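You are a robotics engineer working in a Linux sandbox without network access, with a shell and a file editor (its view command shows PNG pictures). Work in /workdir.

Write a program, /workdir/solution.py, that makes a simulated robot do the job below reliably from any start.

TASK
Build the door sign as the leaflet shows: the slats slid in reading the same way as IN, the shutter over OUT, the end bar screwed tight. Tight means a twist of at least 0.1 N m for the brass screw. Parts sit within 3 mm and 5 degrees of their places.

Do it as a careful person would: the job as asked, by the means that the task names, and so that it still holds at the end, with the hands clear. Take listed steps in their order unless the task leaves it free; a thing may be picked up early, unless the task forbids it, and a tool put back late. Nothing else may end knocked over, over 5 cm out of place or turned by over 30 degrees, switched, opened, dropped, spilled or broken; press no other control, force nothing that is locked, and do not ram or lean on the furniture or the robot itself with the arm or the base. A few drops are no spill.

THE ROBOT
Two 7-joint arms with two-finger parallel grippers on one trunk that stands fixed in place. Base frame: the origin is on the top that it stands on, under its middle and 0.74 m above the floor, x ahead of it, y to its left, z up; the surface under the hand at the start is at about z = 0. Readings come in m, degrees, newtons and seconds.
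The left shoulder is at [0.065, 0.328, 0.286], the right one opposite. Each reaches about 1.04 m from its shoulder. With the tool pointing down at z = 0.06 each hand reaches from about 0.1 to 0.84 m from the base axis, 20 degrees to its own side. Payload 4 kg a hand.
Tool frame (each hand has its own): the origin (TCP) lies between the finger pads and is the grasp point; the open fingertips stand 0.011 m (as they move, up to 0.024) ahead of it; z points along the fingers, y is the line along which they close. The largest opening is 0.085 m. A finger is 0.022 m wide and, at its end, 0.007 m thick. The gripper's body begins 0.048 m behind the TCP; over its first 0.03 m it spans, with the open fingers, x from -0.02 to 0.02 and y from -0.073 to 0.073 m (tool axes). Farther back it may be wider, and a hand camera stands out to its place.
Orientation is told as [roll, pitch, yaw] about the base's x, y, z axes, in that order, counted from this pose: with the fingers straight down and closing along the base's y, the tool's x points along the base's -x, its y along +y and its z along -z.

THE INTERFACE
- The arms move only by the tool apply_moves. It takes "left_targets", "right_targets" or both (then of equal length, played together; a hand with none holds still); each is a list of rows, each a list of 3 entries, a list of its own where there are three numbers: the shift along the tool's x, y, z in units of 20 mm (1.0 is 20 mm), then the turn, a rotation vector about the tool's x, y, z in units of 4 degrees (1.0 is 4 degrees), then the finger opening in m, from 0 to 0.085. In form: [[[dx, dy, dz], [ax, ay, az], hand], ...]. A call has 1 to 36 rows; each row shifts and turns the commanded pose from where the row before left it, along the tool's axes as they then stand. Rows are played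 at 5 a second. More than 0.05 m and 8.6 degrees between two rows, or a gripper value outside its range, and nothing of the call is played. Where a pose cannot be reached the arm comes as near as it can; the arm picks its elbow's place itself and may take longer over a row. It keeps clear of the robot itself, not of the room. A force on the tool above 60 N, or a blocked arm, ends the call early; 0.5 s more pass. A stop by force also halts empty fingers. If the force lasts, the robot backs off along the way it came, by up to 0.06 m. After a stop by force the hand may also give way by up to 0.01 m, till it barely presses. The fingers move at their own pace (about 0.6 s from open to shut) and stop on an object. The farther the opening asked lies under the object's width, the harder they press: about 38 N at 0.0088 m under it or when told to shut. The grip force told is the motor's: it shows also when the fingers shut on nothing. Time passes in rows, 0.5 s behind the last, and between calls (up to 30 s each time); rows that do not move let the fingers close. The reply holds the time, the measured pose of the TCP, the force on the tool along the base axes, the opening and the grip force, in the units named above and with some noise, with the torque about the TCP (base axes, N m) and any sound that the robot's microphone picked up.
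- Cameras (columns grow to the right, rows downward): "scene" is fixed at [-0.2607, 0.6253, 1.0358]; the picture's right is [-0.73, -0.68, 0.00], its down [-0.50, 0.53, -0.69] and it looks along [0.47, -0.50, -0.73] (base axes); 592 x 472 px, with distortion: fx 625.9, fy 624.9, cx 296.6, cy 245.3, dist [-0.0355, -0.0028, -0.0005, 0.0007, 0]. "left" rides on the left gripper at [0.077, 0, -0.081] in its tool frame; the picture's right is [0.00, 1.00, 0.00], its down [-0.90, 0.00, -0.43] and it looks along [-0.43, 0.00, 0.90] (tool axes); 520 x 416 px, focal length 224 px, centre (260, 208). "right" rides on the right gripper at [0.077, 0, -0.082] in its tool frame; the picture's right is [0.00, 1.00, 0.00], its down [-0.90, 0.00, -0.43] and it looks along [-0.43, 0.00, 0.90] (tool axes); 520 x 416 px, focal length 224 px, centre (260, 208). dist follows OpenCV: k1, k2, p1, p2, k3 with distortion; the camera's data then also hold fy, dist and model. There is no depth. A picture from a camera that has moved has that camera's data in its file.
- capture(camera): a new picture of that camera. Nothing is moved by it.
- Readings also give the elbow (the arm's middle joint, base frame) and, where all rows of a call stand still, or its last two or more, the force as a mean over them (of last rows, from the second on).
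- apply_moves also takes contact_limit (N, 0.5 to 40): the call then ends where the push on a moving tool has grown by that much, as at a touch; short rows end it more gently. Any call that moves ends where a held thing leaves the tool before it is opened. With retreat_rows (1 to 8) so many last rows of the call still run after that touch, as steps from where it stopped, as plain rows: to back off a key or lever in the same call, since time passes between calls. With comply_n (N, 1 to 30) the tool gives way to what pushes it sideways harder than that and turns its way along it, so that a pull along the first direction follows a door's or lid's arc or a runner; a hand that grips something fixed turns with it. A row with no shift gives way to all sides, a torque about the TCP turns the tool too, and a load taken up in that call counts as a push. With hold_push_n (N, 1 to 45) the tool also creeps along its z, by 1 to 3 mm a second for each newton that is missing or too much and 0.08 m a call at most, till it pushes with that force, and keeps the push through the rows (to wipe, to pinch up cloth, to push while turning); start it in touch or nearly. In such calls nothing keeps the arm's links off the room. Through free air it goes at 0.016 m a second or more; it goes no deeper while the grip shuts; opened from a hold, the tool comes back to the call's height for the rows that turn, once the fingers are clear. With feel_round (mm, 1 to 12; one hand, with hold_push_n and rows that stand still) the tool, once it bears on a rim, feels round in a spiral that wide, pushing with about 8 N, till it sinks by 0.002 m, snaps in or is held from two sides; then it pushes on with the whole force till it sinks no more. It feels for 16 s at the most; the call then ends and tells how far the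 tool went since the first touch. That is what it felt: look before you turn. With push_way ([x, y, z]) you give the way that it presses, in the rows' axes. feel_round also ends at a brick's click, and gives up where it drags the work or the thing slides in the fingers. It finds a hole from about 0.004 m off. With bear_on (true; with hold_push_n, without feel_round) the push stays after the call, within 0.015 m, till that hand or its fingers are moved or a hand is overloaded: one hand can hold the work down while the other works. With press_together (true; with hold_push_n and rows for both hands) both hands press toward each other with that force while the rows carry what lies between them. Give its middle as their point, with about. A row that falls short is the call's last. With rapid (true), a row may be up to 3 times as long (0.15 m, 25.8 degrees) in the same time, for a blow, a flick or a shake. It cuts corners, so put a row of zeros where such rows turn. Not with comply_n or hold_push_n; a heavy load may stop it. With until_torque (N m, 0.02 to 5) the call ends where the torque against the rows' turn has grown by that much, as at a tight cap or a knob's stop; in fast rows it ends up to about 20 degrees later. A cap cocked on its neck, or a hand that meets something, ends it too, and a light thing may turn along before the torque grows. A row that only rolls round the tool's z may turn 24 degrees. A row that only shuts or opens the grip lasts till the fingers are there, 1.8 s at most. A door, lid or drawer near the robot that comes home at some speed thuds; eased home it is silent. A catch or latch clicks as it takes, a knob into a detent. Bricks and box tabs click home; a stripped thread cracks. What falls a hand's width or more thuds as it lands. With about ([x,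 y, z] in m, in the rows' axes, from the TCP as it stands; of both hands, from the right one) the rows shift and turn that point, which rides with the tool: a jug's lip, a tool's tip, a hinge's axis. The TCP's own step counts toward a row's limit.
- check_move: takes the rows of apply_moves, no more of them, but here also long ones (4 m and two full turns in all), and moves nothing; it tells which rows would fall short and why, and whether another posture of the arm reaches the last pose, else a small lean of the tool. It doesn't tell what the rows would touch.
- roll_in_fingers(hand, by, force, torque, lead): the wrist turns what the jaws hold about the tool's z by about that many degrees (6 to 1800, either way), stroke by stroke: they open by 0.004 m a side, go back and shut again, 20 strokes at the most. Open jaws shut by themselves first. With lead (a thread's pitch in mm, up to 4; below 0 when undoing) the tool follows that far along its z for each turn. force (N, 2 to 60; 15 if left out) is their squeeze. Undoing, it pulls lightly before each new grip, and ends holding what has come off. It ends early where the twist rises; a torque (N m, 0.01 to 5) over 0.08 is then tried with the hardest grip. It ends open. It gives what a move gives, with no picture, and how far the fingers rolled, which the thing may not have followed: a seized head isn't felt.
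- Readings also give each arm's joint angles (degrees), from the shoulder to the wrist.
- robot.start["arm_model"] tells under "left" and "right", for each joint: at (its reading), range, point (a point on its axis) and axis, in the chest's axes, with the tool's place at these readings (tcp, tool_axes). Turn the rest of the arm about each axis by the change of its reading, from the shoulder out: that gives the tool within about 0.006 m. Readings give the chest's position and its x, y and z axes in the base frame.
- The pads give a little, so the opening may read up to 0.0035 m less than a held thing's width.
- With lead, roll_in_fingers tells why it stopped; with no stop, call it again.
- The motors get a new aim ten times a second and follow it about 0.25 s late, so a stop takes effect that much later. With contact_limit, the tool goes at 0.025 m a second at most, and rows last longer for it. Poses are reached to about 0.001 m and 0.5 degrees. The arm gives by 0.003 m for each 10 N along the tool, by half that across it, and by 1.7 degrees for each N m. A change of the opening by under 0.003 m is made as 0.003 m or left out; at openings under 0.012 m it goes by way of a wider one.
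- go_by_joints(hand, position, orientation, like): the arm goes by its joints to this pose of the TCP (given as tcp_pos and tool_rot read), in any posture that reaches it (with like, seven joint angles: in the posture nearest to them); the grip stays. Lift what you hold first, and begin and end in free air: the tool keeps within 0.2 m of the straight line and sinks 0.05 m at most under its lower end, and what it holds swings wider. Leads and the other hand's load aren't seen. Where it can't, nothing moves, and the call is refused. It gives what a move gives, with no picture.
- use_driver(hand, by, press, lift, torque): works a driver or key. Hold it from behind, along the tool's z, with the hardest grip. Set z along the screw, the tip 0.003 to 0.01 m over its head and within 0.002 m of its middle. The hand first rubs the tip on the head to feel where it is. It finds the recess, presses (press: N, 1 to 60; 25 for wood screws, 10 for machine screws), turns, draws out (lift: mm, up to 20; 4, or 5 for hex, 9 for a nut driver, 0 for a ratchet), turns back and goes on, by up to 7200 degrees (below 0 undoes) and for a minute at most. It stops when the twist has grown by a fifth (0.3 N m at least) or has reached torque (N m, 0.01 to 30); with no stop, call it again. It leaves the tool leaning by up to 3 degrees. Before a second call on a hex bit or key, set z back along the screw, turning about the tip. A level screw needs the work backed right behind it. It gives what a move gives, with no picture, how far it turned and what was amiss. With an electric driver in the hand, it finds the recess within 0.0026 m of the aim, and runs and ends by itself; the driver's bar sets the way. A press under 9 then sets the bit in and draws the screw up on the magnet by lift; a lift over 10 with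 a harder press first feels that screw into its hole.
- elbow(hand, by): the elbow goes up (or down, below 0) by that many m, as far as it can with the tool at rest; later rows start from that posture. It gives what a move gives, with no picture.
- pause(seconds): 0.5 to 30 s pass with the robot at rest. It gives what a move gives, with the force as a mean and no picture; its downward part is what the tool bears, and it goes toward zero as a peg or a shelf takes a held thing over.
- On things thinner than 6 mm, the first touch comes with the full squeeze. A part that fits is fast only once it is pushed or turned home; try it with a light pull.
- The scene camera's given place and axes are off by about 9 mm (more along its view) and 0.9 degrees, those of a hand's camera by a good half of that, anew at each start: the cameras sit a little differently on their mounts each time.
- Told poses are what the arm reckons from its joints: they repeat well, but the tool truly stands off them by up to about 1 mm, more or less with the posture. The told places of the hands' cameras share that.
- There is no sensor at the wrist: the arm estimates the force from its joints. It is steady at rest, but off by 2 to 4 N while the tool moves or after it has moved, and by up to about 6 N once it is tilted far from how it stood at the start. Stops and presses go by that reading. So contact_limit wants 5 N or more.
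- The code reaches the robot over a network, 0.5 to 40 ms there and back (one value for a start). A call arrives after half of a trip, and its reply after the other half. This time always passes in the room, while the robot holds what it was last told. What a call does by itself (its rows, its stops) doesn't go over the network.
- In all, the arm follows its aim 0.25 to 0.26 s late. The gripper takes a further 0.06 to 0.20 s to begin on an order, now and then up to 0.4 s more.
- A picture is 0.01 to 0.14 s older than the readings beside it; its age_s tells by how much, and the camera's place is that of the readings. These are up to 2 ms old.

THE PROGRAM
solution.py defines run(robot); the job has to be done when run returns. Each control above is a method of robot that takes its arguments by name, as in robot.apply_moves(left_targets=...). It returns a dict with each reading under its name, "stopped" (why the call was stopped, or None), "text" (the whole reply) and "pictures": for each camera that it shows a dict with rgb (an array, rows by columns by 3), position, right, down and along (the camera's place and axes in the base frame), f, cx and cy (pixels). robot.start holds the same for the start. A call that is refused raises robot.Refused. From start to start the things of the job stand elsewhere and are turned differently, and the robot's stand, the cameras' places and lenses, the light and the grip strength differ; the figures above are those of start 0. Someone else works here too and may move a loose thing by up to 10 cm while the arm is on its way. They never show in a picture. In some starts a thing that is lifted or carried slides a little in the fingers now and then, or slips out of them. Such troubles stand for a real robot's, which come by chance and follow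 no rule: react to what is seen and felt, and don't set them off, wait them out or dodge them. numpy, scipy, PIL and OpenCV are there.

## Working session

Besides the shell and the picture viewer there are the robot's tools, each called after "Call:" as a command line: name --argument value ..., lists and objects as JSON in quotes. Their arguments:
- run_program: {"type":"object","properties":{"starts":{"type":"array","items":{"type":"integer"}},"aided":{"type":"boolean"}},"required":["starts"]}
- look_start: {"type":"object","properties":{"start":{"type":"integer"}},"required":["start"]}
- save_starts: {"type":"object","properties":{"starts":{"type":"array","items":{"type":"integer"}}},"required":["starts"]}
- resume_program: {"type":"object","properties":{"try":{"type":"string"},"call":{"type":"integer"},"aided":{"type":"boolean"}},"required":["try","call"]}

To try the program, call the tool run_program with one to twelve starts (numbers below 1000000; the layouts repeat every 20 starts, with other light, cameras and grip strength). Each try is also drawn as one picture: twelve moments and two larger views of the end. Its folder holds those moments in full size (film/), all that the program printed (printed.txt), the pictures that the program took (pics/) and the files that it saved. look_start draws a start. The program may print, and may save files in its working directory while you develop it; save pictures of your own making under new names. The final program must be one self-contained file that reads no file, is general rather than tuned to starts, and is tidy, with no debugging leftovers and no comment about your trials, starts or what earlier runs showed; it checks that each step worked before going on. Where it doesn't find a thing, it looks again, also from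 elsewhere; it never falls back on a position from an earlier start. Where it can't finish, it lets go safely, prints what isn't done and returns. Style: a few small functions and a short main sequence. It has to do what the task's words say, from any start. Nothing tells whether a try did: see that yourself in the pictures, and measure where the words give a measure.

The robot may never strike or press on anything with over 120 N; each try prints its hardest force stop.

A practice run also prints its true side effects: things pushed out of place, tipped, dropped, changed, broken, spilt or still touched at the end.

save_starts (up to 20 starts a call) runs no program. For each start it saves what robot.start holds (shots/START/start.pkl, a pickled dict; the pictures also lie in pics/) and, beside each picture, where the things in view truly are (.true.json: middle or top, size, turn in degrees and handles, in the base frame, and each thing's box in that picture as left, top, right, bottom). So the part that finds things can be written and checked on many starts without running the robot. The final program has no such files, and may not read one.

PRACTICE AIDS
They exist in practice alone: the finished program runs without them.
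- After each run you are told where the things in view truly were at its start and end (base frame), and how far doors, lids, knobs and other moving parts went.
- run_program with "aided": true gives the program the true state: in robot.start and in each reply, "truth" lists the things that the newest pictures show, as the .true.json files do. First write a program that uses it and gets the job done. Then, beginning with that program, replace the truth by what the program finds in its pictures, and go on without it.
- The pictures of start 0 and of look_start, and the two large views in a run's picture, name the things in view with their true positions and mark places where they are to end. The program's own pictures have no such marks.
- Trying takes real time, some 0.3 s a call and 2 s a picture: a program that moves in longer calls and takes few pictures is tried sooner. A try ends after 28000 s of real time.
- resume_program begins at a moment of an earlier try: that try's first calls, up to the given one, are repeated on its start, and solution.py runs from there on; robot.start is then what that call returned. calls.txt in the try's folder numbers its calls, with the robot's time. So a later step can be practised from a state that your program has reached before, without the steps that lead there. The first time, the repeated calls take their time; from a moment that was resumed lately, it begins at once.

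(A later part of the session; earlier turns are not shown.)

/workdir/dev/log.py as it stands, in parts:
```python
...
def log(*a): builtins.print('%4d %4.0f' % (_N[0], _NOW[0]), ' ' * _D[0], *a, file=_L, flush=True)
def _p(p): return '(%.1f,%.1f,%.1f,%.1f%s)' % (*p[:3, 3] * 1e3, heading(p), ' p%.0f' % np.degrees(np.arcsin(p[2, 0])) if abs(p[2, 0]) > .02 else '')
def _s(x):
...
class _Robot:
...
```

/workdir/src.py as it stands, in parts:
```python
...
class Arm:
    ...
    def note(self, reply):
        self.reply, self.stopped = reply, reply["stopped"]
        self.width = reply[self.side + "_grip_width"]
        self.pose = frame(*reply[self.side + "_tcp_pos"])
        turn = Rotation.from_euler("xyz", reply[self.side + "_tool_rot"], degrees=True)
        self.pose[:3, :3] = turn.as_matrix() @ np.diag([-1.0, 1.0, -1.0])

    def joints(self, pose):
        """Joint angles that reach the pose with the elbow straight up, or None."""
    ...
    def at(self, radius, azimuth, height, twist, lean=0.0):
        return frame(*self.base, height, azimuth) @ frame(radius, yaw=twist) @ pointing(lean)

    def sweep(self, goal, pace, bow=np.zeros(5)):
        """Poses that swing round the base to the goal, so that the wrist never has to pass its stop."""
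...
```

```bash
cd /workdir; cat dev/p2_see.py
```

```text
def block(x0, x1, half, z0, z1, cut=0.0):
    """Corners of a block that is symmetric about y = 0, its upright edges cut off by `cut`."""
    plan = [(x0, half - cut), (x0 + cut, half), (x1 - cut, half), (x1, half - cut)]
    return np.array([(x, side * y, z) for x, y in plan for side in (1, -1) for z in (z0, z1)]) / 1000


def rod(x0, x1, radius):
    """Points round both ends of a cylinder along x."""
    turn = np.radians(np.arange(0, 360, 30))
    return np.array([(x, radius * np.cos(a), radius * np.sin(a)) for x in (x0, x1) for a in turn]) / 1000


# The ink of the slats' words, in cells of 2 x 3 mm.
FAMILY_DOCTOR = ("48754146203640155246355203762440146553034453025443356654353431575630",
                 "49733257512673367157256100496510057159483039486001117713840274683970",
                 "49853556732457456157256101179200057149483029585001007712840274697930",
                 "59613512654424246256256344268300157464145355136444127720353441683683")
MORNINGS_ONLY = ("26720352133331253321441132532530321332412434100343411530333521276254",
                 "16972793471175282471476241841684326710216842004920681685334911049671",
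                 "14597483560066295840424851841417926702742479105920592418934910107921",
                 "15354373153352272362420441742511622643735445111543632411634733516931")
# From the screw's own frame (origin in the head, x towards the tip) to where it lies or stands on the bench.
SCREW_LYING, SCREW_STANDING = frame(z=0.0052) @ pitch(8), frame(z=0.024) @ pitch(90)
SCREW_GRIP = np.linalg.inv(SCREW_LYING) @ frame(z=0.001) @ pointing(50) @ frame(0.011, 0, -fingertip(0.0104))

# One way for a thing to rest: its convex solids, the height of its top face, the turn after which it looks the same,
# the grips for fitting it and those that will do for shifting it.
Posture = namedtuple("Posture", "solids top symmetry grips spare_grips")


class Thing:
    """A part of the job: how it looks, how it is held, and what is known of its pose."""

    def __init__(self, name, colour, width, least, *postures, marks=(), text=None):
        self.name, self.colour, self.width, self.least, self.marks, self.text = name, colour, width, least, marks, text
        self.postures, self.pose, self.fitted = postures, None, False
        self.assume(postures[0])

    def assume(self, posture):
        self.solids, self.top, self.symmetry, self.grips, self.spare_grips = self.posture = posture
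        self.corners = np.vstack(self.solids)
        self.low, self.high = self.corners.min(0), self.corners.max(0)

    @property
    def raised(self):
        """Whether it lies on something other than the bench."""
        return self.pose[2, 3] > 0.001

    def box(self, margin=0.0):
        low, high = self.low * 1000 - margin * 1000, self.high * 1000 + margin * 1000
        return block(low[0], high[0], high[1], 0, self.high[2] * 1000)

    def rim(self):
        """Points round its plan, about 2 cm apart."""
        xs, ys = (np.linspace(self.low[i], self.high[i], int((self.high[i] - self.low[i]) / 0.02) + 2) for i in (0, 1))
        return np.array([(x, y, 0) for x in xs for y in ys if x in xs[[0, -1]] or y in ys[[0, -1]]])

    def distance(self, points):
        local = moved(np.linalg.inv(self.pose), points)[..., :2]
        return np.linalg.norm(local - np.clip(local, self.low[:2], self.high[:2]), axis=-1)


def from_above(width, tips, reach=0.0):
    """Upright grips with the fingertips at a height: at the middle, and up to `reach` from it."""
    shifts = (0, 0.5, -0.5, 1, -1) if reach else (0,)
    return [frame(shift * reach, 0, tips + fingertip(width), yaw) @ pointing() for shift in shifts for yaw in (180, 0)]


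def things():
    board = [block(-115, 115, 62, 0, 16), block(-105.3, 60, 58.9, 16, 21.8), block(-105.3, -99.3, 59, 16, 23.6)]
    marks = [("wood", block(82, 112, 58, 0, 0)), ("green", block(-15, 55, 9, 0, 0) - [0, TRACK, 0])]
    slat, shutter = ([block(-half, half, 15.4, 0, 3, 3), block(-half, half, 12.5, 3, 11, 2)] for half in (79.3, 39.5))
    slat = Posture(slat, 0.011, 360, from_above(0.025, 0.0042)[:1], from_above(0.025, 0.0042, 0.055))
    shutter = Posture(shutter + [block(-5, 5, 10.5, 11, 21)], 0.011, 180, from_above(0.025, 0.0042), from_above(0.025, 0.0042, 0.027))
    bar = Posture([block(-55.8, 55.8, 8.5, 0, 16)], 0.016, 180, from_above(0.017, 0.012), from_above(0.017, 0.009, 0.04))
    screw = [rod(-1.5, 2, 5), rod(2, 23, 2.5), rod(23, 24, 1.8)]
    lying = Posture([moved(SCREW_LYING, solid) for solid in screw], 0.004, 360, [SCREW_LYING @ SCREW_GRIP], from_above(0.0104, 0.002))
    round_head = [frame(yaw=yaw) @ SCREW_STANDING @ SCREW_GRIP for yaw in range(0, 360, 30)]
    standing = Posture([moved(SCREW_STANDING, solid) for solid in screw], 0.025, 1, round_head, round_head)
    return [Thing("board", "solid", 0.0463, 0.55, Posture(board, FACE, 360, from_above(0.0463, 0.0172), []), marks=marks),
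            Thing("name slat", "blue", 0.025, 0.66, slat, text=FAMILY_DOCTOR),
            Thing("hours slat", "yellow", 0.025, 0.66, slat, text=MORNINGS_ONLY),
            Thing("shutter", "grey", 0.025, 0.4, shutter),
            Thing("end bar", "grey", 0.017, 0.4, bar),
            Thing("screw", "brass", 0.0104, 0.4, lying, standing)]


def ramp(value, zero, one):
    return np.clip((value - zero) / (one - zero), 0, 1)


def fill(image, points, value=1):
    cv2.fillConvexPoly(image, cv2.convexHull(np.round(np.clip(points, -9999, 9999) * 8).astype(np.int32)), value, shift=3)


def sample(image, pixels):
    pixels = pixels.astype(np.float32)
    return cv2.remap(image, pixels[..., 0], pixels[..., 1], cv2.INTER_LINEAR)


class View:
    """A picture of a hand camera, with its geometry and its colours."""

    def __init__(self, arm, picture):
        self.arm, self.tool = arm, arm.pose
        self.axes = np.array([picture["right"], picture["down"], picture["along"]])
        self.focal, self.centre = picture["f"], np.array([picture["cx"], picture["cy"]]) - 0.5
        self.rgb = cv2.GaussianBlur(picture["rgb"].astype(np.float32), (0, 0), 0.7)
        self.clear = np.ones(self.rgb.shape[:2], np.float32)
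        half, tip = arm.width / 2, fingertip(arm.width)
        pad = [(x, half + y, tip + z) for x in (-0.013, 0.014) for y in (-0.003, 0.011) for z in (0.002, -0.045)]
        link = [(x, y, z) for x in (-0.02, 0.021) for y, z in ((half - 0.003, tip - 0.045), (half + 0.02, tip - 0.04), (0.078, -0.044), (0.012, -0.05))]
        for solid in (pad, link, block(-20, 25, 73, -78, -48)):
            for side in (1, -1):
                fill(self.clear, self.project(moved(self.tool, np.array(solid) * [1, side, 1])), 0)
        red, green, blue = np.log(self.rgb + 8).transpose(2, 0, 1)
        tints = np.array([red - blue, green - (red + blue) / 2, (red + green + blue) / 3])
        bench = (abs(tints[0] + 0.3) < 0.15) & (abs(tints[1] - 0.02) < 0.05) & (self.clear > 0)
        usual = np.median(tints[:, bench], axis=1) if bench.sum() > 500 else np.array([-0.3, 0.02, 4.7])
        warm, verdant, light = (tints - usual[:, None, None]).astype(np.float32)
        self.colours = {
            "light": light,
            "blue": ramp(warm, -0.12, -0.25),
            "yellow": ramp(warm, 0.7, 1.0) * ramp(verdant, 0.12, 0.22),
            "brass": ramp(warm, 0.25, 0.5) * ramp(verdant, -0.12, -0.04) * np.maximum(ramp(warm / 2 - light, 0.25, 0.45), ramp(warm, 0.7, 0.9)),
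            "wood": ramp(warm, 0.5, 0.7) * ramp(abs(verdant + 0.04), 0.15, 0.08),
            "green": ramp(verdant, 0.15, 0.3) * ramp(warm, 0.7, 0.5),
            "grey": ramp(warm, 0.13, 0.22) * ramp(warm, 0.55, 0.45) * ramp(abs(verdant + 0.01), 0.08, 0.05) * ramp(light, -0.45, -0.25),
        }
        stain = ramp(warm, 0.75, 0.65) * ramp(abs(verdant - 0.075 * warm), 0.035, 0.02) * ramp(abs(light), 0.4, 0.3) * (warm > 0)
        self.colours["plain"] = ramp(np.hypot(warm, 2 * verdant), 0.22, 0.13)
        self.colours["solid"] = (1 - self.colours["plain"]) * (1 - stain)
        self.colours["bench"] = 1 - self.colours["solid"]

    def camera(self, mount=None):
        """The camera's place and axes, corrected for how it really sits on its mount."""
        mount = self.arm.mount if mount is None else mount
        return self.tool[:3, 3] + (self.arm.lever + mount[:3]) @ self.axes, Rotation.from_rotvec(mount[3:]).as_matrix() @ self.axes

    def project(self, points, mount=None):
        origin, axes = self.camera(mount)
        local = (points - origin) @ axes.T
        return local[..., :2] / np.maximum(local[..., 2:], 0.005) * self.focal + self.centre


def chart(views, colour, pose, xs, ys):
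    """A colour's plan on the grid xs, ys in the plane of the pose; near views count most, unseen is 0."""
    grid = moved(pose, np.stack([*np.meshgrid(xs, ys), np.zeros((len(ys), len(xs)))], -1))
    total, weights = 0.0, 1e-6
    for view in views:
        pixels = view.project(grid)
        weight = sample(view.clear, pixels) / ((grid - view.camera()[0]) ** 2).sum(-1) ** 2
        total, weights = total + weight * sample(view.colours[colour], pixels), weights + weight
    return (total / weights).astype(np.float32)


def search(views, thing, centre, radius, level=0.0, taken=()):
    """The best matches of the thing's plan view within the radius and off the places taken, as (score, pose)."""
    step = np.clip(radius / 120, 0.0008, 0.002) * (2 if thing.marks else 1)
    size = int((np.hypot(*np.maximum(thing.high, -thing.low)[:2]) + 0.014) / step)
    ticks = np.arange(-int(radius / step) - size, int(radius / step) + size + 1) * step
    parts = [(thing.colour, thing.solids)] + [(colour, [mark]) for colour, mark in thing.marks]
    bench, *layers = [chart(views, colour, frame(*centre, level + thing.top), ticks, ticks) for colour, _ in [("bench", 0)] + parts]
    if thing.text:
        layers[0] = cv2.morphologyEx(layers[0], cv2.MORPH_CLOSE, np.ones((int(0.008 / step) * 2 + 1,) * 2))
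    around = np.minimum(1 - layers[0], 1 if level else bench)
    for corners in taken:
        for layer, value in ((layers[0], 0), (around, 0.8)):
            fill(layer, (corners[:, :2] - centre - ticks[0]) / step, value)
    scores = []
    for yaw in range(0, 360, 6):
        masks = np.zeros((len(parts), 2 * size + 1, 2 * size + 1), np.float32)
        for mask, (_, solids) in zip(masks, parts):
            for points in solids:
                fill(mask, moved(frame(yaw=yaw), points)[:, :2] / step + size)
        gap = cv2.distanceTransform((1 - masks[0]).astype(np.uint8), cv2.DIST_L2, 3) * step
        ring = ((gap > 0.004) & (gap < 0.013)).astype(np.float32)
        apart, *inside = [cv2.matchTemplate(layer, mask / mask.sum(), cv2.TM_CCORR) for layer, mask in zip([around] + layers, [ring, *masks])]
        scores.append(np.mean(inside, 0) * apart**2)
    best, yaws, found = np.max(scores, 0), 6 * np.argmax(scores, 0), []
    for _ in range(4):
        row, column = np.unravel_index(best.argmax(), best.shape)
        found.append((best[row, column], frame(*(centre + ticks[[column + size, row + size]]), level, yaws[row, column])))
        cv2.circle(best, (int(column), int(row)), int(0.03 / step), -1, -1)
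    return found


def read(views, slat, pose):
    """The pose, turned round and shifted so that the slat's words match best, and how well they match."""
    letters, fits = cv2.resize(np.float32([list(row) for row in ("0" * 68, *slat.text, "0" * 68)]), (272, 36)), []
    for turned in (pose, pose @ frame(yaw=180)):
        ink = chart(views, "light", turned @ frame(z=slat.top), np.arange(-147.5, 148) / 2000, np.arange(25.5, -26, -1) / 2000)
        ink = (cv2.GaussianBlur(ink, (0, 0), 1.5) - cv2.blur(ink, (41, 105))) * (1 if slat.colour == "blue" else -1)
        _, match, _, (column, row) = cv2.minMaxLoc(cv2.matchTemplate(ink, letters, cv2.TM_CCOEFF_NORMED))
        fits.append((turned @ frame((column - 12) / 2000, (8 - row) / 2000) if match > slat.least else turned, match))
    return max(fits, key=lambda fit: fit[1])


def hole(view, pose):
    """The middle of the dark round hole near the pose's origin, in the pose's frame, or None."""
    ticks, turns = np.arange(-0.0045, 0.0046, 0.00015), np.arange(24) * np.pi / 12
    middles = np.array([(x, y, 0) for x in ticks for y in ticks])
    inside, outside = (sample(view.colours["light"], view.project(moved(pose, middles[:, None] + radius * np.c_[np.cos(turns), np.sin(turns), 0 * turns])))
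                       for radius in (0.0023, 0.0043))
    contrast = np.sort(outside - inside, axis=1)[:, :16].mean(1)
    return middles[contrast > 0.8 * contrast.max(), :2].mean(0) if contrast.max() > 0.2 else None


def outline(view, solids, pose):
    """Points on the silhouette of the solids, and its outward normals in the picture."""
    points, normals, cover = [], [], np.zeros_like(view.clear)
    for solid in solids:
        flat = view.project(moved(pose, solid))
        fill(cover, flat)
        hull = cv2.convexHull(flat.astype(np.float32), returnPoints=False)[:, 0]
        for i, j in zip(hull, np.roll(hull, -1)):
            along = flat[j] - flat[i]
            count = min(int(np.linalg.norm(along) / 2), 60)
            points += [solid[i] + (solid[j] - solid[i]) * (k + 0.5) / count for k in range(count)]
            normals += [np.array([along[1], -along[0]]) / np.linalg.norm(along)] * count
    points, normals = np.array(points), np.array(normals)
    free = sample(cover, (view.project(moved(pose, points)) + 2.5 * normals)[None])[0] < 0.5
    return points[free], normals[free]


def edges(view, thing, pose, span):
    """Where, within `span` pixels of the silhouette, the background's hue gives way to another."""
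    points, normals = outline(view, thing.solids, pose)
    pixels = view.project(moved(pose, points))
    steps = np.arange(-span - 2, span + 2.1, 0.25)
    probes = pixels[:, None] + steps[:, None] * normals[:, None]
    strip = sample(view.rgb, probes) + 8
    behind = strip[:, -6:].mean(1, keepdims=True)
    unlike = np.linalg.norm(np.cross(strip, behind), axis=2) / np.linalg.norm(behind, axis=2) / np.sqrt(np.linalg.norm(strip, axis=2))
    fall = unlike[:, :-8] - unlike[:, 8:]
    peak = (fall * np.linalg.norm(strip[:, :-8] - strip[:, 8:], axis=2) if span < 3 else fall).argmax(1)
    found = (fall.max(1) > 0.25) & (peak > 0) & (peak < fall.shape[1] - 1)
    if thing.marks:
        found &= sample(view.colours["wood"], probes)[:, -1] < 0.5
    visible = sample(view.clear, probes).min(1) > 0.9
    return points[visible], normals[visible], np.where(found, (pixels * normals).sum(1) + steps[4:-4][peak], np.nan)[visible]


def refine(views, thing, pose, raised=False, guesses=None):
    """Fits the pose to the silhouettes and tells what share of them agrees; the board's ends must agree by themselves.

    A raised thing's height and slope are fitted too. Given a guess for each view, so is the camera's mount.
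    """
    arm = views[0].arm
    scale = np.array([0.01, 0.01, 0.01 * raised, 10, 5 * raised, 1] + [0.005] * 3 + [0.01] * 3)[:12 if guesses else 6]
    for span in (10, 6, 3, 2) if thing.marks or raised else (6, 3, 2):
        found = [edges(view, thing, guesses[i] if guesses and span == 10 else pose, span) for i, view in enumerate(views)]

        def changed(change):
            return pose @ frame(*change[:4]) @ pitch(change[4]), arm.mount + change[6:] if guesses else None

        def gaps(change):
            trial, mount = changed(change)
            return np.concatenate([(view.project(moved(trial, points), mount) * normals).sum(1) + 0.6 * np.tanh(change[5]) - seen
                                   for view, (points, normals, seen) in zip(views, found)])

        change = scale * least_squares(lambda x: np.append(np.nan_to_num(gaps(x * scale)), 0.3 * x), np.zeros(len(scale)),
                                       loss="cauchy", f_scale=span / 5, max_nfev=15).x
        agrees, (pose, mount) = abs(gaps(change)) < 1, changed(change)
        if guesses:
            arm.mount = mount
    ends = agrees[np.concatenate([abs(points[:, 0]) > 0.114 for points, *_ in found])]
    return pose, min(agrees.sum() / max(len(agrees), 20), ends.mean() + 0.1 if len(ends) > 10 else 1)


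def fit(views, thing, pose, raised=False):
    """The thing's pose by its silhouette, its words and its hole, and how well the pictures bear that out."""
    pose, share = refine(views, thing, pose, raised)
    if thing.text:
        pose, match = read(views, thing, pose)
        return pose, max(share, match)
    middle = hole(views[0], pose @ frame(z=thing.top)) if thing.name == "end bar" and len(views) == 1 else None
    return pose if middle is None else pose @ frame(middle[0]), share


def creep(before, after, thing, held):
    """By how many pixels the held thing's ends and middle have shifted between two pictures."""
    shifts = []
    for x in np.linspace(thing.low[0], thing.high[0], 5):
        strips = []
        for view, reach in ((before, 10), (after, 18)):
            spot = before.project(moved(before.tool @ held, [[x, -thing.width / 3, thing.top], [x, thing.width / 3, thing.top]]))
            pixels = np.linspace(*spot, 12)[None] + np.arange(-reach, reach, 0.25)[:, None, None] * [0, 1]
            strip = sample(np.log(view.rgb + 8), pixels)
            strips.append(np.sqrt(np.linalg.norm(strip[4:] - strip[:-4], axis=2) + 0.02))
        match = cv2.matchTemplate(strips[1], strips[0], cv2.TM_CCOEFF_NORMED)[:, 0]
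        shifts.append((match.argmax() / 4 - 8, match.max()))
    return np.array(shifts)


def screw_length(view):
    """How far along its axis the gripped screw seems to reach."""
    xs = np.arange(0.01, 0.034, 0.0002)
    brass = chart([view], "yellow", view.tool @ np.linalg.inv(SCREW_GRIP), xs, [-0.001, 0, 0.001]).mean(0)
    return xs[brass > 0.5].max(initial=0)
```

```bash
cd /workdir; ls runs/036_start9; head -c 2500 runs/036_start9/calls.txt; echo; grep -n "settled" runs/036_start9/log.txt | head -30
```

```text
calls.txt
film
film.png
log.txt
pics
printed.txt
solution.py
views.pkl
1 7.8 s go_by_joints
2 16.0 s go_by_joints
3 16.9 s apply_moves
4 16.9 s capture
5 19.5 s apply_moves
6 19.5 s capture
7 22.1 s apply_moves
8 22.1 s capture
9 23.0 s apply_moves
10 23.1 s capture
11 25.6 s apply_moves
12 25.6 s capture
13 28.2 s apply_moves
14 28.2 s capture
15 31.5 s apply_moves
16 32.8 s apply_moves
17 36.8 s apply_moves
18 38.5 s apply_moves
19 39.9 s apply_moves
20 43.2 s apply_moves
21 44.7 s apply_moves
22 49.0 s apply_moves
23 50.3 s apply_moves
24 53.7 s apply_moves
25 53.7 s capture
26 57.2 s apply_moves
27 57.2 s capture
28 61.4 s apply_moves
29 61.4 s capture
30 62.6 s apply_moves
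31 66.7 s apply_moves
32 66.7 s capture
33 71.0 s apply_moves
34 71.0 s capture
35 75.4 s apply_moves
36 76.7 s apply_moves
37 82.2 s apply_moves
38 86.8 s apply_moves
39 88.1 s apply_moves
40 89.6 s apply_moves
41 92.9 s apply_moves
42 94.4 s apply_moves
43 94.4 s capture
44 99.0 s apply_moves
45 100.5 s apply_moves
46 100.5 s capture
47 104.5 s apply_moves
48 106.0 s apply_moves
49 106.0 s capture
50 107.2 s apply_moves
51 108.7 s apply_moves
52 112.6 s apply_moves
53 114.1 s apply_moves
54 114.1 s capture
55 118.8 s apply_moves
56 120.3 s apply_moves
57 120.3 s capture
58 139.8 s apply_moves
59 141.3 s apply_moves
60 142.6 s apply_moves
61 144.1 s apply_moves
62 149.6 s apply_moves
63 151.1 s apply_moves
64 156.1 s apply_moves
65 157.4 s apply_moves
66 162.1 s apply_moves
67 163.6 s apply_moves
68 163.6 s capture
69 165.3 s apply_moves
70 166.8 s apply_moves
71 166.8 s capture
72 168.0 s apply_moves
73 169.5 s apply_moves
74 171.9 s apply_moves
75 173.4 s apply_moves
76 174.3 s apply_moves
77 175.8 s apply_moves
78 175.8 s capture
79 178.4 s apply_moves
80 179.3 s apply_moves
81 179.3 s capture
82 181.8 s apply_moves
83 182.8 s apply_moves
84 182.8 s capture
85 191.4 s apply_moves
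86 191.4 s capture
87 193.1 s apply_moves
88 193.1 s capture
89 195.1 s apply_moves
90 196.7 s apply_moves
91 198.2 s apply_moves
92 198.2 s capture
93 200.4 s apply_moves
94 202.0 s apply_moves
95 203.6 s apply_moves
96 204.9 s apply_moves
97 204.9 s capture
98 210.6 s apply_moves
99 212.1 s apply_moves
100 213.4 s apply_moves
101 218.3 s apply_moves
102 222.8 s apply_moves
103 224.3 s apply_moves
104 225.7 s apply_moves
105 228.2 s apply_moves
106 229.7 s apply_moves
107 229.7 s capture
108 231.2 s apply_moves
109 232.8 s apply_moves
110 232.8 s capture
111 234.7 s apply_moves
112 236.2 s apply_moves
113 237.4 s apply_moves
114 238.9 s apply_moves
115 238.9 s capture
116
3:  21   45   settled [-1.2, 1.3, -0.4]
13:  40   90    settled [1.008, 1.158, 0.2]
14:  42   94    settled [1.023, 1.073, 0.6]
15:  45  100    settled [1.363, 0.927, 0.8]
16:  48  106    settled [1.568, 1.602, 0.2]
17:  51  109    settled [1.668, 1.402, 0.2]
18:  53  114    settled [2.119, 1.257, 0.5]
20:  56  120    settled [1.604, 1.824, 0.1]
34:  59  141    settled [0.782, 2.387, -0.5]
35:  61  144    settled [-0.587, 2.517, -0.9]
36:  63  151    settled [-3.8, 2.4, -1.3]
37:  67  164    settled [-0.669, -0.352, 1.438]
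40:  70  167    settled [-0.93, 0.16, 1.638]
42:  73  170    settled [-1.23, 0.16, 1.4]
44:  75  173     settled [-1.13, 0.16, 1.5]
45:  77  176     settled [-1.23, 0.16, 1.6]
52:  91  198    settled [-1.073, 0.389, 0.938]
61:  99  212     settled [-0.288, 0.764, 1.1]
62: 103  224     settled [-0.938, 0.758, -0.9]
63: 106  230     settled [1.973, -2.256, -0.342]
66: 109  233     settled [2.119, -2.014, 0.458]
68: 112  236     settled [2.594, -1.806, -0.142]
69: 114  239     settled [2.594, -1.806, -0.042]
74: 117  242     settled [2.294, -2.206, -0.757]
82: 132  268     settled [-1.2, 0.9, 0.5]
83: 134  274     settled [-1.954, -0.683, 1.3]
84: 136  276     settled [-1.466, -1.412, 0.7]
85: 138  281     settled [-2.266, -1.737, 1.244]
87: 141  284     settled [-2.626, -1.961, 0.776]
89: 144  288     settled [-2.681, -2.528, 0.163]
```

```bash
cd /workdir; grep -h "the commanded pose" runs/03*/log.txt | sed -E 's/.*w[0-9.]+ //' | sort | uniq -c | sort -rn | head; cat dev/resume.py; cat dev/build.sh; ls dev
```

```text
      8 stopped in row 9 (right hand): the force on the tool changed by as much as was asked; the commanded pose now lies on the row's line, as far along as the tool got 
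      8 stopped in row 6 (right hand): the force on the tool changed by as much as was asked; the commanded pose now lies on the row's line, as far along as the tool got 
      7 stopped in row 7 (left hand): the force on the tool changed by as much as was asked; the commanded pose now lies on the row's line, as far along as the tool got 
      4 stopped in row 7 (right hand): the force on the tool changed by as much as was asked; the commanded pose now lies on the row's line, as far along as the tool got 
      3 stopped in row 8 (right hand): the force on the tool changed by as much as was asked; the commanded pose now lies on the row's line, as far along as the tool got 
      3 stopped in row 5 (right hand): the torque grew by the amount asked; the commanded pose is now the measured one 
      3 stopped in row 5 (left hand): the force on the tool changed by as much as was asked; the commanded pose now lies on the row's line, as far along as the tool got 
      2 stopped in row 6 (left hand): the force on the tool changed by as much as was asked; the commanded pose now lies on the row's line, as far along as the tool got 
      2 stopped in row 5 (left hand): the held thing left the tool; the commanded pose is now the measured one 
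      2 stopped in row 4 (right hand): the force on the tool changed by as much as was asked; the commanded pose now lies on the row's line, as far along as the tool got 


import json as _json, glob as _glob, types as _types
def _restore(robot):
    """Rebuilds the program's state from an earlier logged try."""
    cfg = _json.load(open('/workdir/dev/resume.json'))
    runs = cfg['runs']
    start = int(runs[0].split('start')[1].split('_')[0])
    first = pickle.load(open('/workdir/shots/%d/start.pkl' % (start % 20), 'rb'))
    real = robot.start
    robot.start = {**first, **{k: v for k, v in real.items() if k != 'pictures'}}
    hands = Hands(robot)
    d = '/workdir/runs/' + runs[0]
    V = pickle.load(open(d + '/views.pkl', 'rb'))
    files = [f for f in sorted(_glob.glob(d + '/pics/*.png'), key=lambda f: int(f.split('/')[-1].split('_')[0])) if not f.split('/')[-1].startswith('000_')][-len(V):]
    past = [v for v in V if v['n'] <= cfg['call']]
    for arm in hands.arms:
        mine = [v for v in past if v['side'] == arm.side]
        arm.mount, arm.lever = mine[-1]['mount'], mine[-1]['lever']
        arm.opening = 0.0 if arm.width < 0.002 else arm.width
        arm.parked = arm.polar(arm.pose)[0] < 0.19
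    views = []
    k = next(i for i, v in enumerate(V) if v['poses']['screw'] is not None)
    for v, f in zip(V[:k], files):
        j = _json.load(open(f[:-4] + '.json')); j = j.get('camera', j) if isinstance(j.get('camera'), dict) else j
        j['rgb'] = cv2.imread(f)[..., ::-1].copy()
        views.append(View(_types.SimpleNamespace(pose=v['pose'], width=v['width'], mount=V[k]['mount'] * 0, lever=v['lever']), j))
    for t in hands.things: t.pose = V[k]['poses'][t.name]
    hands.bench = Bench(views, hands.things, hands.arms)
    for t in hands.things:
        t.pose = past[-1]['poses'][t.name]
        t.fitted = t.pose is None or t.name in cfg.get('fitted', ())
        if t.fitted: t.pose = None
    hands.arms = [arm for arm in hands.arms if arm.polar(hands.board.pose)[0] < 0.85]
    _N[0] = cfg['call']
    return hands
def _show(arm, tag=''):
    r = arm.reply
    log(tag, _p(arm.pose), 'tip %.2f' % ((arm.pose[2, 3] - fingertip(arm.width)) * 1e3), 'err', _s((arm.pose - arm.aim)[:3, 3] * 1e3), 'F', r[arm.side + '_ft_force'], 'M', r[arm.side + '_moment'], 'w%.1f' % (arm.width * 1e3), r[arm.side + '_gripper_force'], 'q7', r[arm.side + '_joint angles'][6], (r['stopped'] or '')[:60])
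def run(robot):
    for t in robot.start.get('truth') or (): _T[t['name']] = t
    hands = _restore(_Robot(robot))
    try: trial(hands)
    except Exception: log(traceback.format_exc())
    log('END', _inboard())
#!/bin/bash
cd /workdir; cat dev/p[0-9]_*.py > src.py; cat src.py > solution.py; for h in "$@"; do cat dev/$h.py >> solution.py; done; python -m py_compile solution.py
arm0.py
base.py
build.sh
c0.npy
col.py
collect.py
data.py
ed.py
ex1.py
ex2.py
fit1.py
fit2.py
geo.py
grid.py
ink.npy
ink.txt
lg.sh
log.py
mask.py
mk_ink.py
p1_arm.py
p2_see.py
p3_bench.py
p4_hands.py
p5_job.py
resume.json
resume.py
rv.py
t_bench.py
t_cal.py
t_dim.py
t_draw.py
t_fing.py
t_fp.py
t_hole.py
t_read.py
t_screw.py
t_search.py
t_var.py
v1.npy
x1.py
x2.py
```

```bash
cd /workdir; cat > dev/x3.py <<'EOF'

def run(robot):
    robot = _Robot(robot)
    for side in ('right', 'left'):
        arm = Arm(robot, side)
        def raw(poses, **o):
            rows = []
            for pose in poses:
                step = np.linalg.inv(arm.aim) @ pose
                turn = Rotation.from_matrix(step[:3, :3]).as_rotvec(degrees=True)
                rows.append([(step[:3, 3] / 0.02).tolist(), (turn / 4).tolist(), arm.opening]); arm.aim = pose
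            for first in range(0, len(rows), 36):
                arm.note(robot.apply_moves(**{side + "_targets": rows[first:first + 36]}, **o))
        def tour(tag):
            A, P, R = [], [], []
            for r, az, z, tw in ((.3, 30, .3, 0), (.6, 30, .15, 40), (.6, -15, .15, -40), (.35, -15, .35, 60), (.45, 10, .2, 0)):
                g = arm.at(r, az * arm.sign, z, tw); raw([*arm.sweep(g, .04), g])
                A.append(arm.aim[:3, 3]); P.append(arm.pose[:3, 3]); R.append(Rotation.from_matrix(arm.pose[:3, :3] @ arm.aim[:3, :3].T).as_rotvec(degrees=True))
            log(side, tag, 'miss', np.round((np.array(P) - A) * 1e3, 1).tolist(), 'rot', np.round(np.mean(R, 0), 2), np.round(np.std(R, 0), 2))
        def jump():
            goal = arm.at(.42, 0, .33, 0)
            arm.note(robot.go_by_joints(hand=side, position=goal[:3, 3].tolist(), orientation=[0, 0, 180], like=arm.joints(goal).tolist()))
            log('after jump', _s((arm.pose - goal)[:3, 3] * 1e3), np.round(Rotation.from_matrix(arm.pose[:3, :3] @ goal[:3, :3].T).as_rotvec(degrees=True), 2), arm.reply['text'][:100].replace('\n', '|'))
            arm.aim = goal
        jump(); tour('goal')
        jump(); tour('goal again')
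        g = arm.at(.85, 10 * arm.sign, .3, 0); raw([*arm.sweep(g, .04), g])
        log('far', _p(arm.pose), _p(arm.aim), arm.stopped, [l[:200] for l in arm.reply['text'].split('\n') if 'short' in l or 'command' in l or 'reach' in l])
        arm.aim = arm.pose; tour('after far, aim=pose')
        jump()
        arm.note(robot.roll_in_fingers(hand=side, by=60, force=15, torque=.08))
        log('roll', [l[:200] for l in arm.reply['text'].split('\n') if 'command' in l], _p(arm.pose), _p(arm.aim))
        arm.aim = arm.pose; tour('after roll, aim=pose')
        jump(); arm.opening = .085
        g = arm.at(.175, 0, .22, 90 * arm.sign); raw([*arm.sweep(g, .04), g]); g = arm.at(.175, 90 * arm.sign, .22, 90 * arm.sign); raw([*arm.sweep(g, .04), g])
        log('parked', _s((arm.pose - arm.aim)[:3, 3] * 1e3))
EOF
dev/build.sh log x3
```

```text
(no output)
```

Call:
run_program --starts '[0]' --aided true

```text
start 0: the program ran to its end; ended at 164 s after 56 calls; force stops 0; side effects: none; picture: runs/037_start0/film.png
truly, at the start (base frame, m): door sign board middle [0.21, 0.083, 0.012], turned -88.0 degrees; name slat middle [0.468, 0.16, 0.006], turned -90.0 degrees; hours slat middle [0.373, 0.062, 0.006], turned 118.0 degrees; shutter middle [0.34, -0.152, 0.011], turned 117.0 degrees; end bar middle [0.478, -0.025, 0.008], turned 7.0 degrees; brass screw middle [0.382, 0.208, 0.004], turned 147.0 degrees; screw holder middle [0.418, -0.135, 0.009], turned -90.0 degrees; leaflet middle [0.632, 0.07, 0.133], turned -90.0 degrees; cross screwdriver middle [0.218, 0.29, 0.015], turned -156.0 degrees; letter c middle [0.441, 0.401, 0.008], turned -104.0 degrees; mug middle [0.65, -0.31, 0.048], turned 130.0 degrees; letter e middle [0.433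, 0.48, 0.008], turned -84.0 degrees; letter i middle [0.441, 0.56, 0.008], turned -110.0 degrees
truly, at the end (base frame, m): door sign board middle [0.21, 0.083, 0.012], turned -88.0 degrees; name slat middle [0.446, 0.156, 0.006], turned -102.0 degrees; hours slat middle [0.373, 0.062, 0.006], turned 118.0 degrees; shutter middle [0.34, -0.152, 0.011], turned 117.0 degrees; end bar middle [0.455, -0.032, 0.008], turned 6.0 degrees; brass screw middle [0.382, 0.209, 0.004], turned 86.0 degrees; cross screwdriver middle [0.218, 0.29, 0.015], turned -156.0 degrees; name board middle [0.298, 0.68, 0.013], turned -90.0 degrees; letter e middle [0.433, 0.48, 0.008], turned -84.0 degrees; letter i middle [0.441, 0.56, 0.008], turned -110.0 degrees; letter a middle [0.433, 0.64, 0.008], turned -80.0 degrees; letter c middle [0.441, 0.401, 0.008], turned -104.0 degrees
```

```bash
cd /workdir; cut -c1-420 runs/037_start0/log.txt
```

```text
   1    8  after jump [0.1, 0.2, -0.3] [-0.1  0.1  0.2] time: 7.6|left_tcp_pos: [0.3626, 0.2823, 0.3277]|left_tool_rot: [0.1, 0.0, -0.2]|left_ft_force: [-0.
   6   22  right goal miss [[-0.4, -0.2, -0.1], [-0.3, -0.4, -1.2], [0.1, -0.2, -0.6], [0.1, 0.3, -0.2], [-0.2, -0.9, -0.1]] rot [ 0.07 -0.01 -0.16] [0.13 0.08 0.1 ]
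   7   24  after jump [0.2, 0.3, 0.3] [ 0.   0.1 -0. ] time: 23.9|left_tcp_pos: [0.3626, 0.2823, 0.3278]|left_tool_rot: [0.1, 0.0, -0.1]|left_ft_force: [-0
  12   38  right goal again miss [[-0.2, 0.8, -0.1], [-0.3, -0.2, -1.2], [0.0, -0.1, -1.0], [-0.1, -0.6, -0.4], [-0.1, -0.6, -0.4]] rot [ 0.02 -0.07 -0.14] [0.13 0.13 0.16]
  13   40  far (641.1,-431.2,251.7,-9.5 p-4) (897.1,-477.6,300.0,-10.0) stopped in row 7 (right hand): the arm was blocked (hand on something outside); the commanded pose is now the measured one ['right hand out of reach, approached as far as the arm can: row 7 (row 7: joint 4 at its end (1 is at the shoulder); short by 0.025 m and 0.0 degrees)', 'stopped in row 7 (right hand): the arm was blocked (hand on something 
  18   55  right after far, aim=pose miss [[2.7, 0.7, 15.9], [-6.4, 0.2, 2.3], [-4.1, 0.1, 2.6], [5.2, 0.2, 14.2], [-2.5, 0.8, 7.7]] rot [ 0.29  2.86 -0.44] [0.13 0.19 0.16]
  19   57  after jump [-0.2, -0.1, -0.1] [-0.2 -0.1  0.2] time: 56.9|left_tcp_pos: [0.3627, 0.2822, 0.3278]|left_tool_rot: [0.1, 0.0, -0.1]|left_ft_force: [0.
  20   60  roll 0.0 xyz [0.4799, -0.3299, 0.33] q7 0.2 the jaws are shut, and hold nothing
  20   60  roll [] (479.9,-329.9,330.0,0.2) (480.0,-330.0,330.0,0.0)
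  25   74  right after roll, aim=pose miss [[-0.6, 0.3, -0.9], [-1.5, -0.3, -1.8], [0.3, 0.2, -0.3], [0.1, 0.3, -0.1], [-0.6, 0.1, -0.4]] rot [ 0.25  0.03 -0.18] [0.15 0.12 0.1 ]
  26   76  after jump [0.2, 0.3, 0.6] [ 0.1 -0.2  0. ] time: 75.7|left_tcp_pos: [0.3627, 0.2821, 0.3278]|left_tool_rot: [0.1, 0.0, -0.1]|left_ft_force: [0.
  28   82  parked [-0.8, 0.0, -0.6]
  29   89  after jump [0.0, 0.1, 0.1] [0. 0. 0.] time: 89.4|left_tcp_pos: [0.48, 0.3301, 0.3301]|left_tool_rot: [0.0, 0.0, -180.0]|left_ft_force: [0.
  34  104  left goal miss [[-0.1, 0.0, -0.2], [0.1, 0.1, -1.1], [-0.7, -0.9, 0.0], [-0.5, -0.4, -0.7], [-0.3, 0.1, -0.7]] rot [-0.09 -0.01 -0.08] [0.07 0.12 0.07]
  35  106  after jump [0.2, 0.0, 0.1] [-0.  -0.2 -0.1] time: 105.5|left_tcp_pos: [0.4802, 0.33, 0.3301]|left_tool_rot: [0.0, 0.2, 179.9]|left_ft_force: [1.
  40  120  left goal again miss [[-0.1, 0.1, -0.4], [0.2, 0.1, -0.3], [-0.9, -0.9, -0.3], [-0.4, -0.5, 0.2], [-0.4, -0.4, -0.4]] rot [-0.    0.02  0.  ] [0.12 0.05 0.06]
  41  122  far (642.0,431.8,256.3,9.5 p-5) (897.1,477.6,300.0,10.0) stopped in row 7 (left hand): the arm was blocked (hand on something outside); the commanded pose is now the measured one ['left hand out of reach, approached as far as the arm can: row 7 (row 7: joint 4 at its end (1 is at the shoulder); short by 0.025 m and 0.0 degrees)', 'stopped in row 7 (left hand): the arm was blocked (hand on something outside
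  46  137  left after far, aim=pose miss [[-0.6, -1.6, 11.3], [-7.7, -0.7, -1.4], [-5.3, -1.2, -2.7], [2.6, -1.1, 7.7], [-5.0, -0.8, 3.2]] rot [-0.13  2.49  0.19] [0.09 0.11 0.15]
  47  138  after jump [-0.2, -0.3, 0.4] [-0.1 -0.2 -0.1] time: 138.4|left_tcp_pos: [0.4798, 0.3297, 0.3304]|left_tool_rot: [0.1, 0.2, 179.9]|left_ft_force: [
  48  141  roll 0.0 xyz [0.48, 0.3299, 0.3302] q7 0.4 the jaws are shut, and hold nothing
  48  141  roll [] (480.0,329.9,330.2,-0.1) (480.0,330.0,330.0,0.0)
  53  155  left after roll, aim=pose miss [[-0.4, 0.3, 0.4], [-1.1, 0.1, -0.9], [-0.8, 0.1, -1.3], [-0.5, -0.9, -0.3], [-1.1, 0.4, -0.4]] rot [0.17 0.14 0.14] [0.12 0.04 0.16]
  54  157  after jump [0.0, 0.0, 0.3] [ 0.2 -0.1  0.1] time: 157.2|left_tcp_pos: [0.48, 0.33, 0.3303]|left_tool_rot: [-0.2, 0.1, -179.9]|left_ft_force: [2.
  56  164  parked [-0.4, 0.0, -0.5]
```

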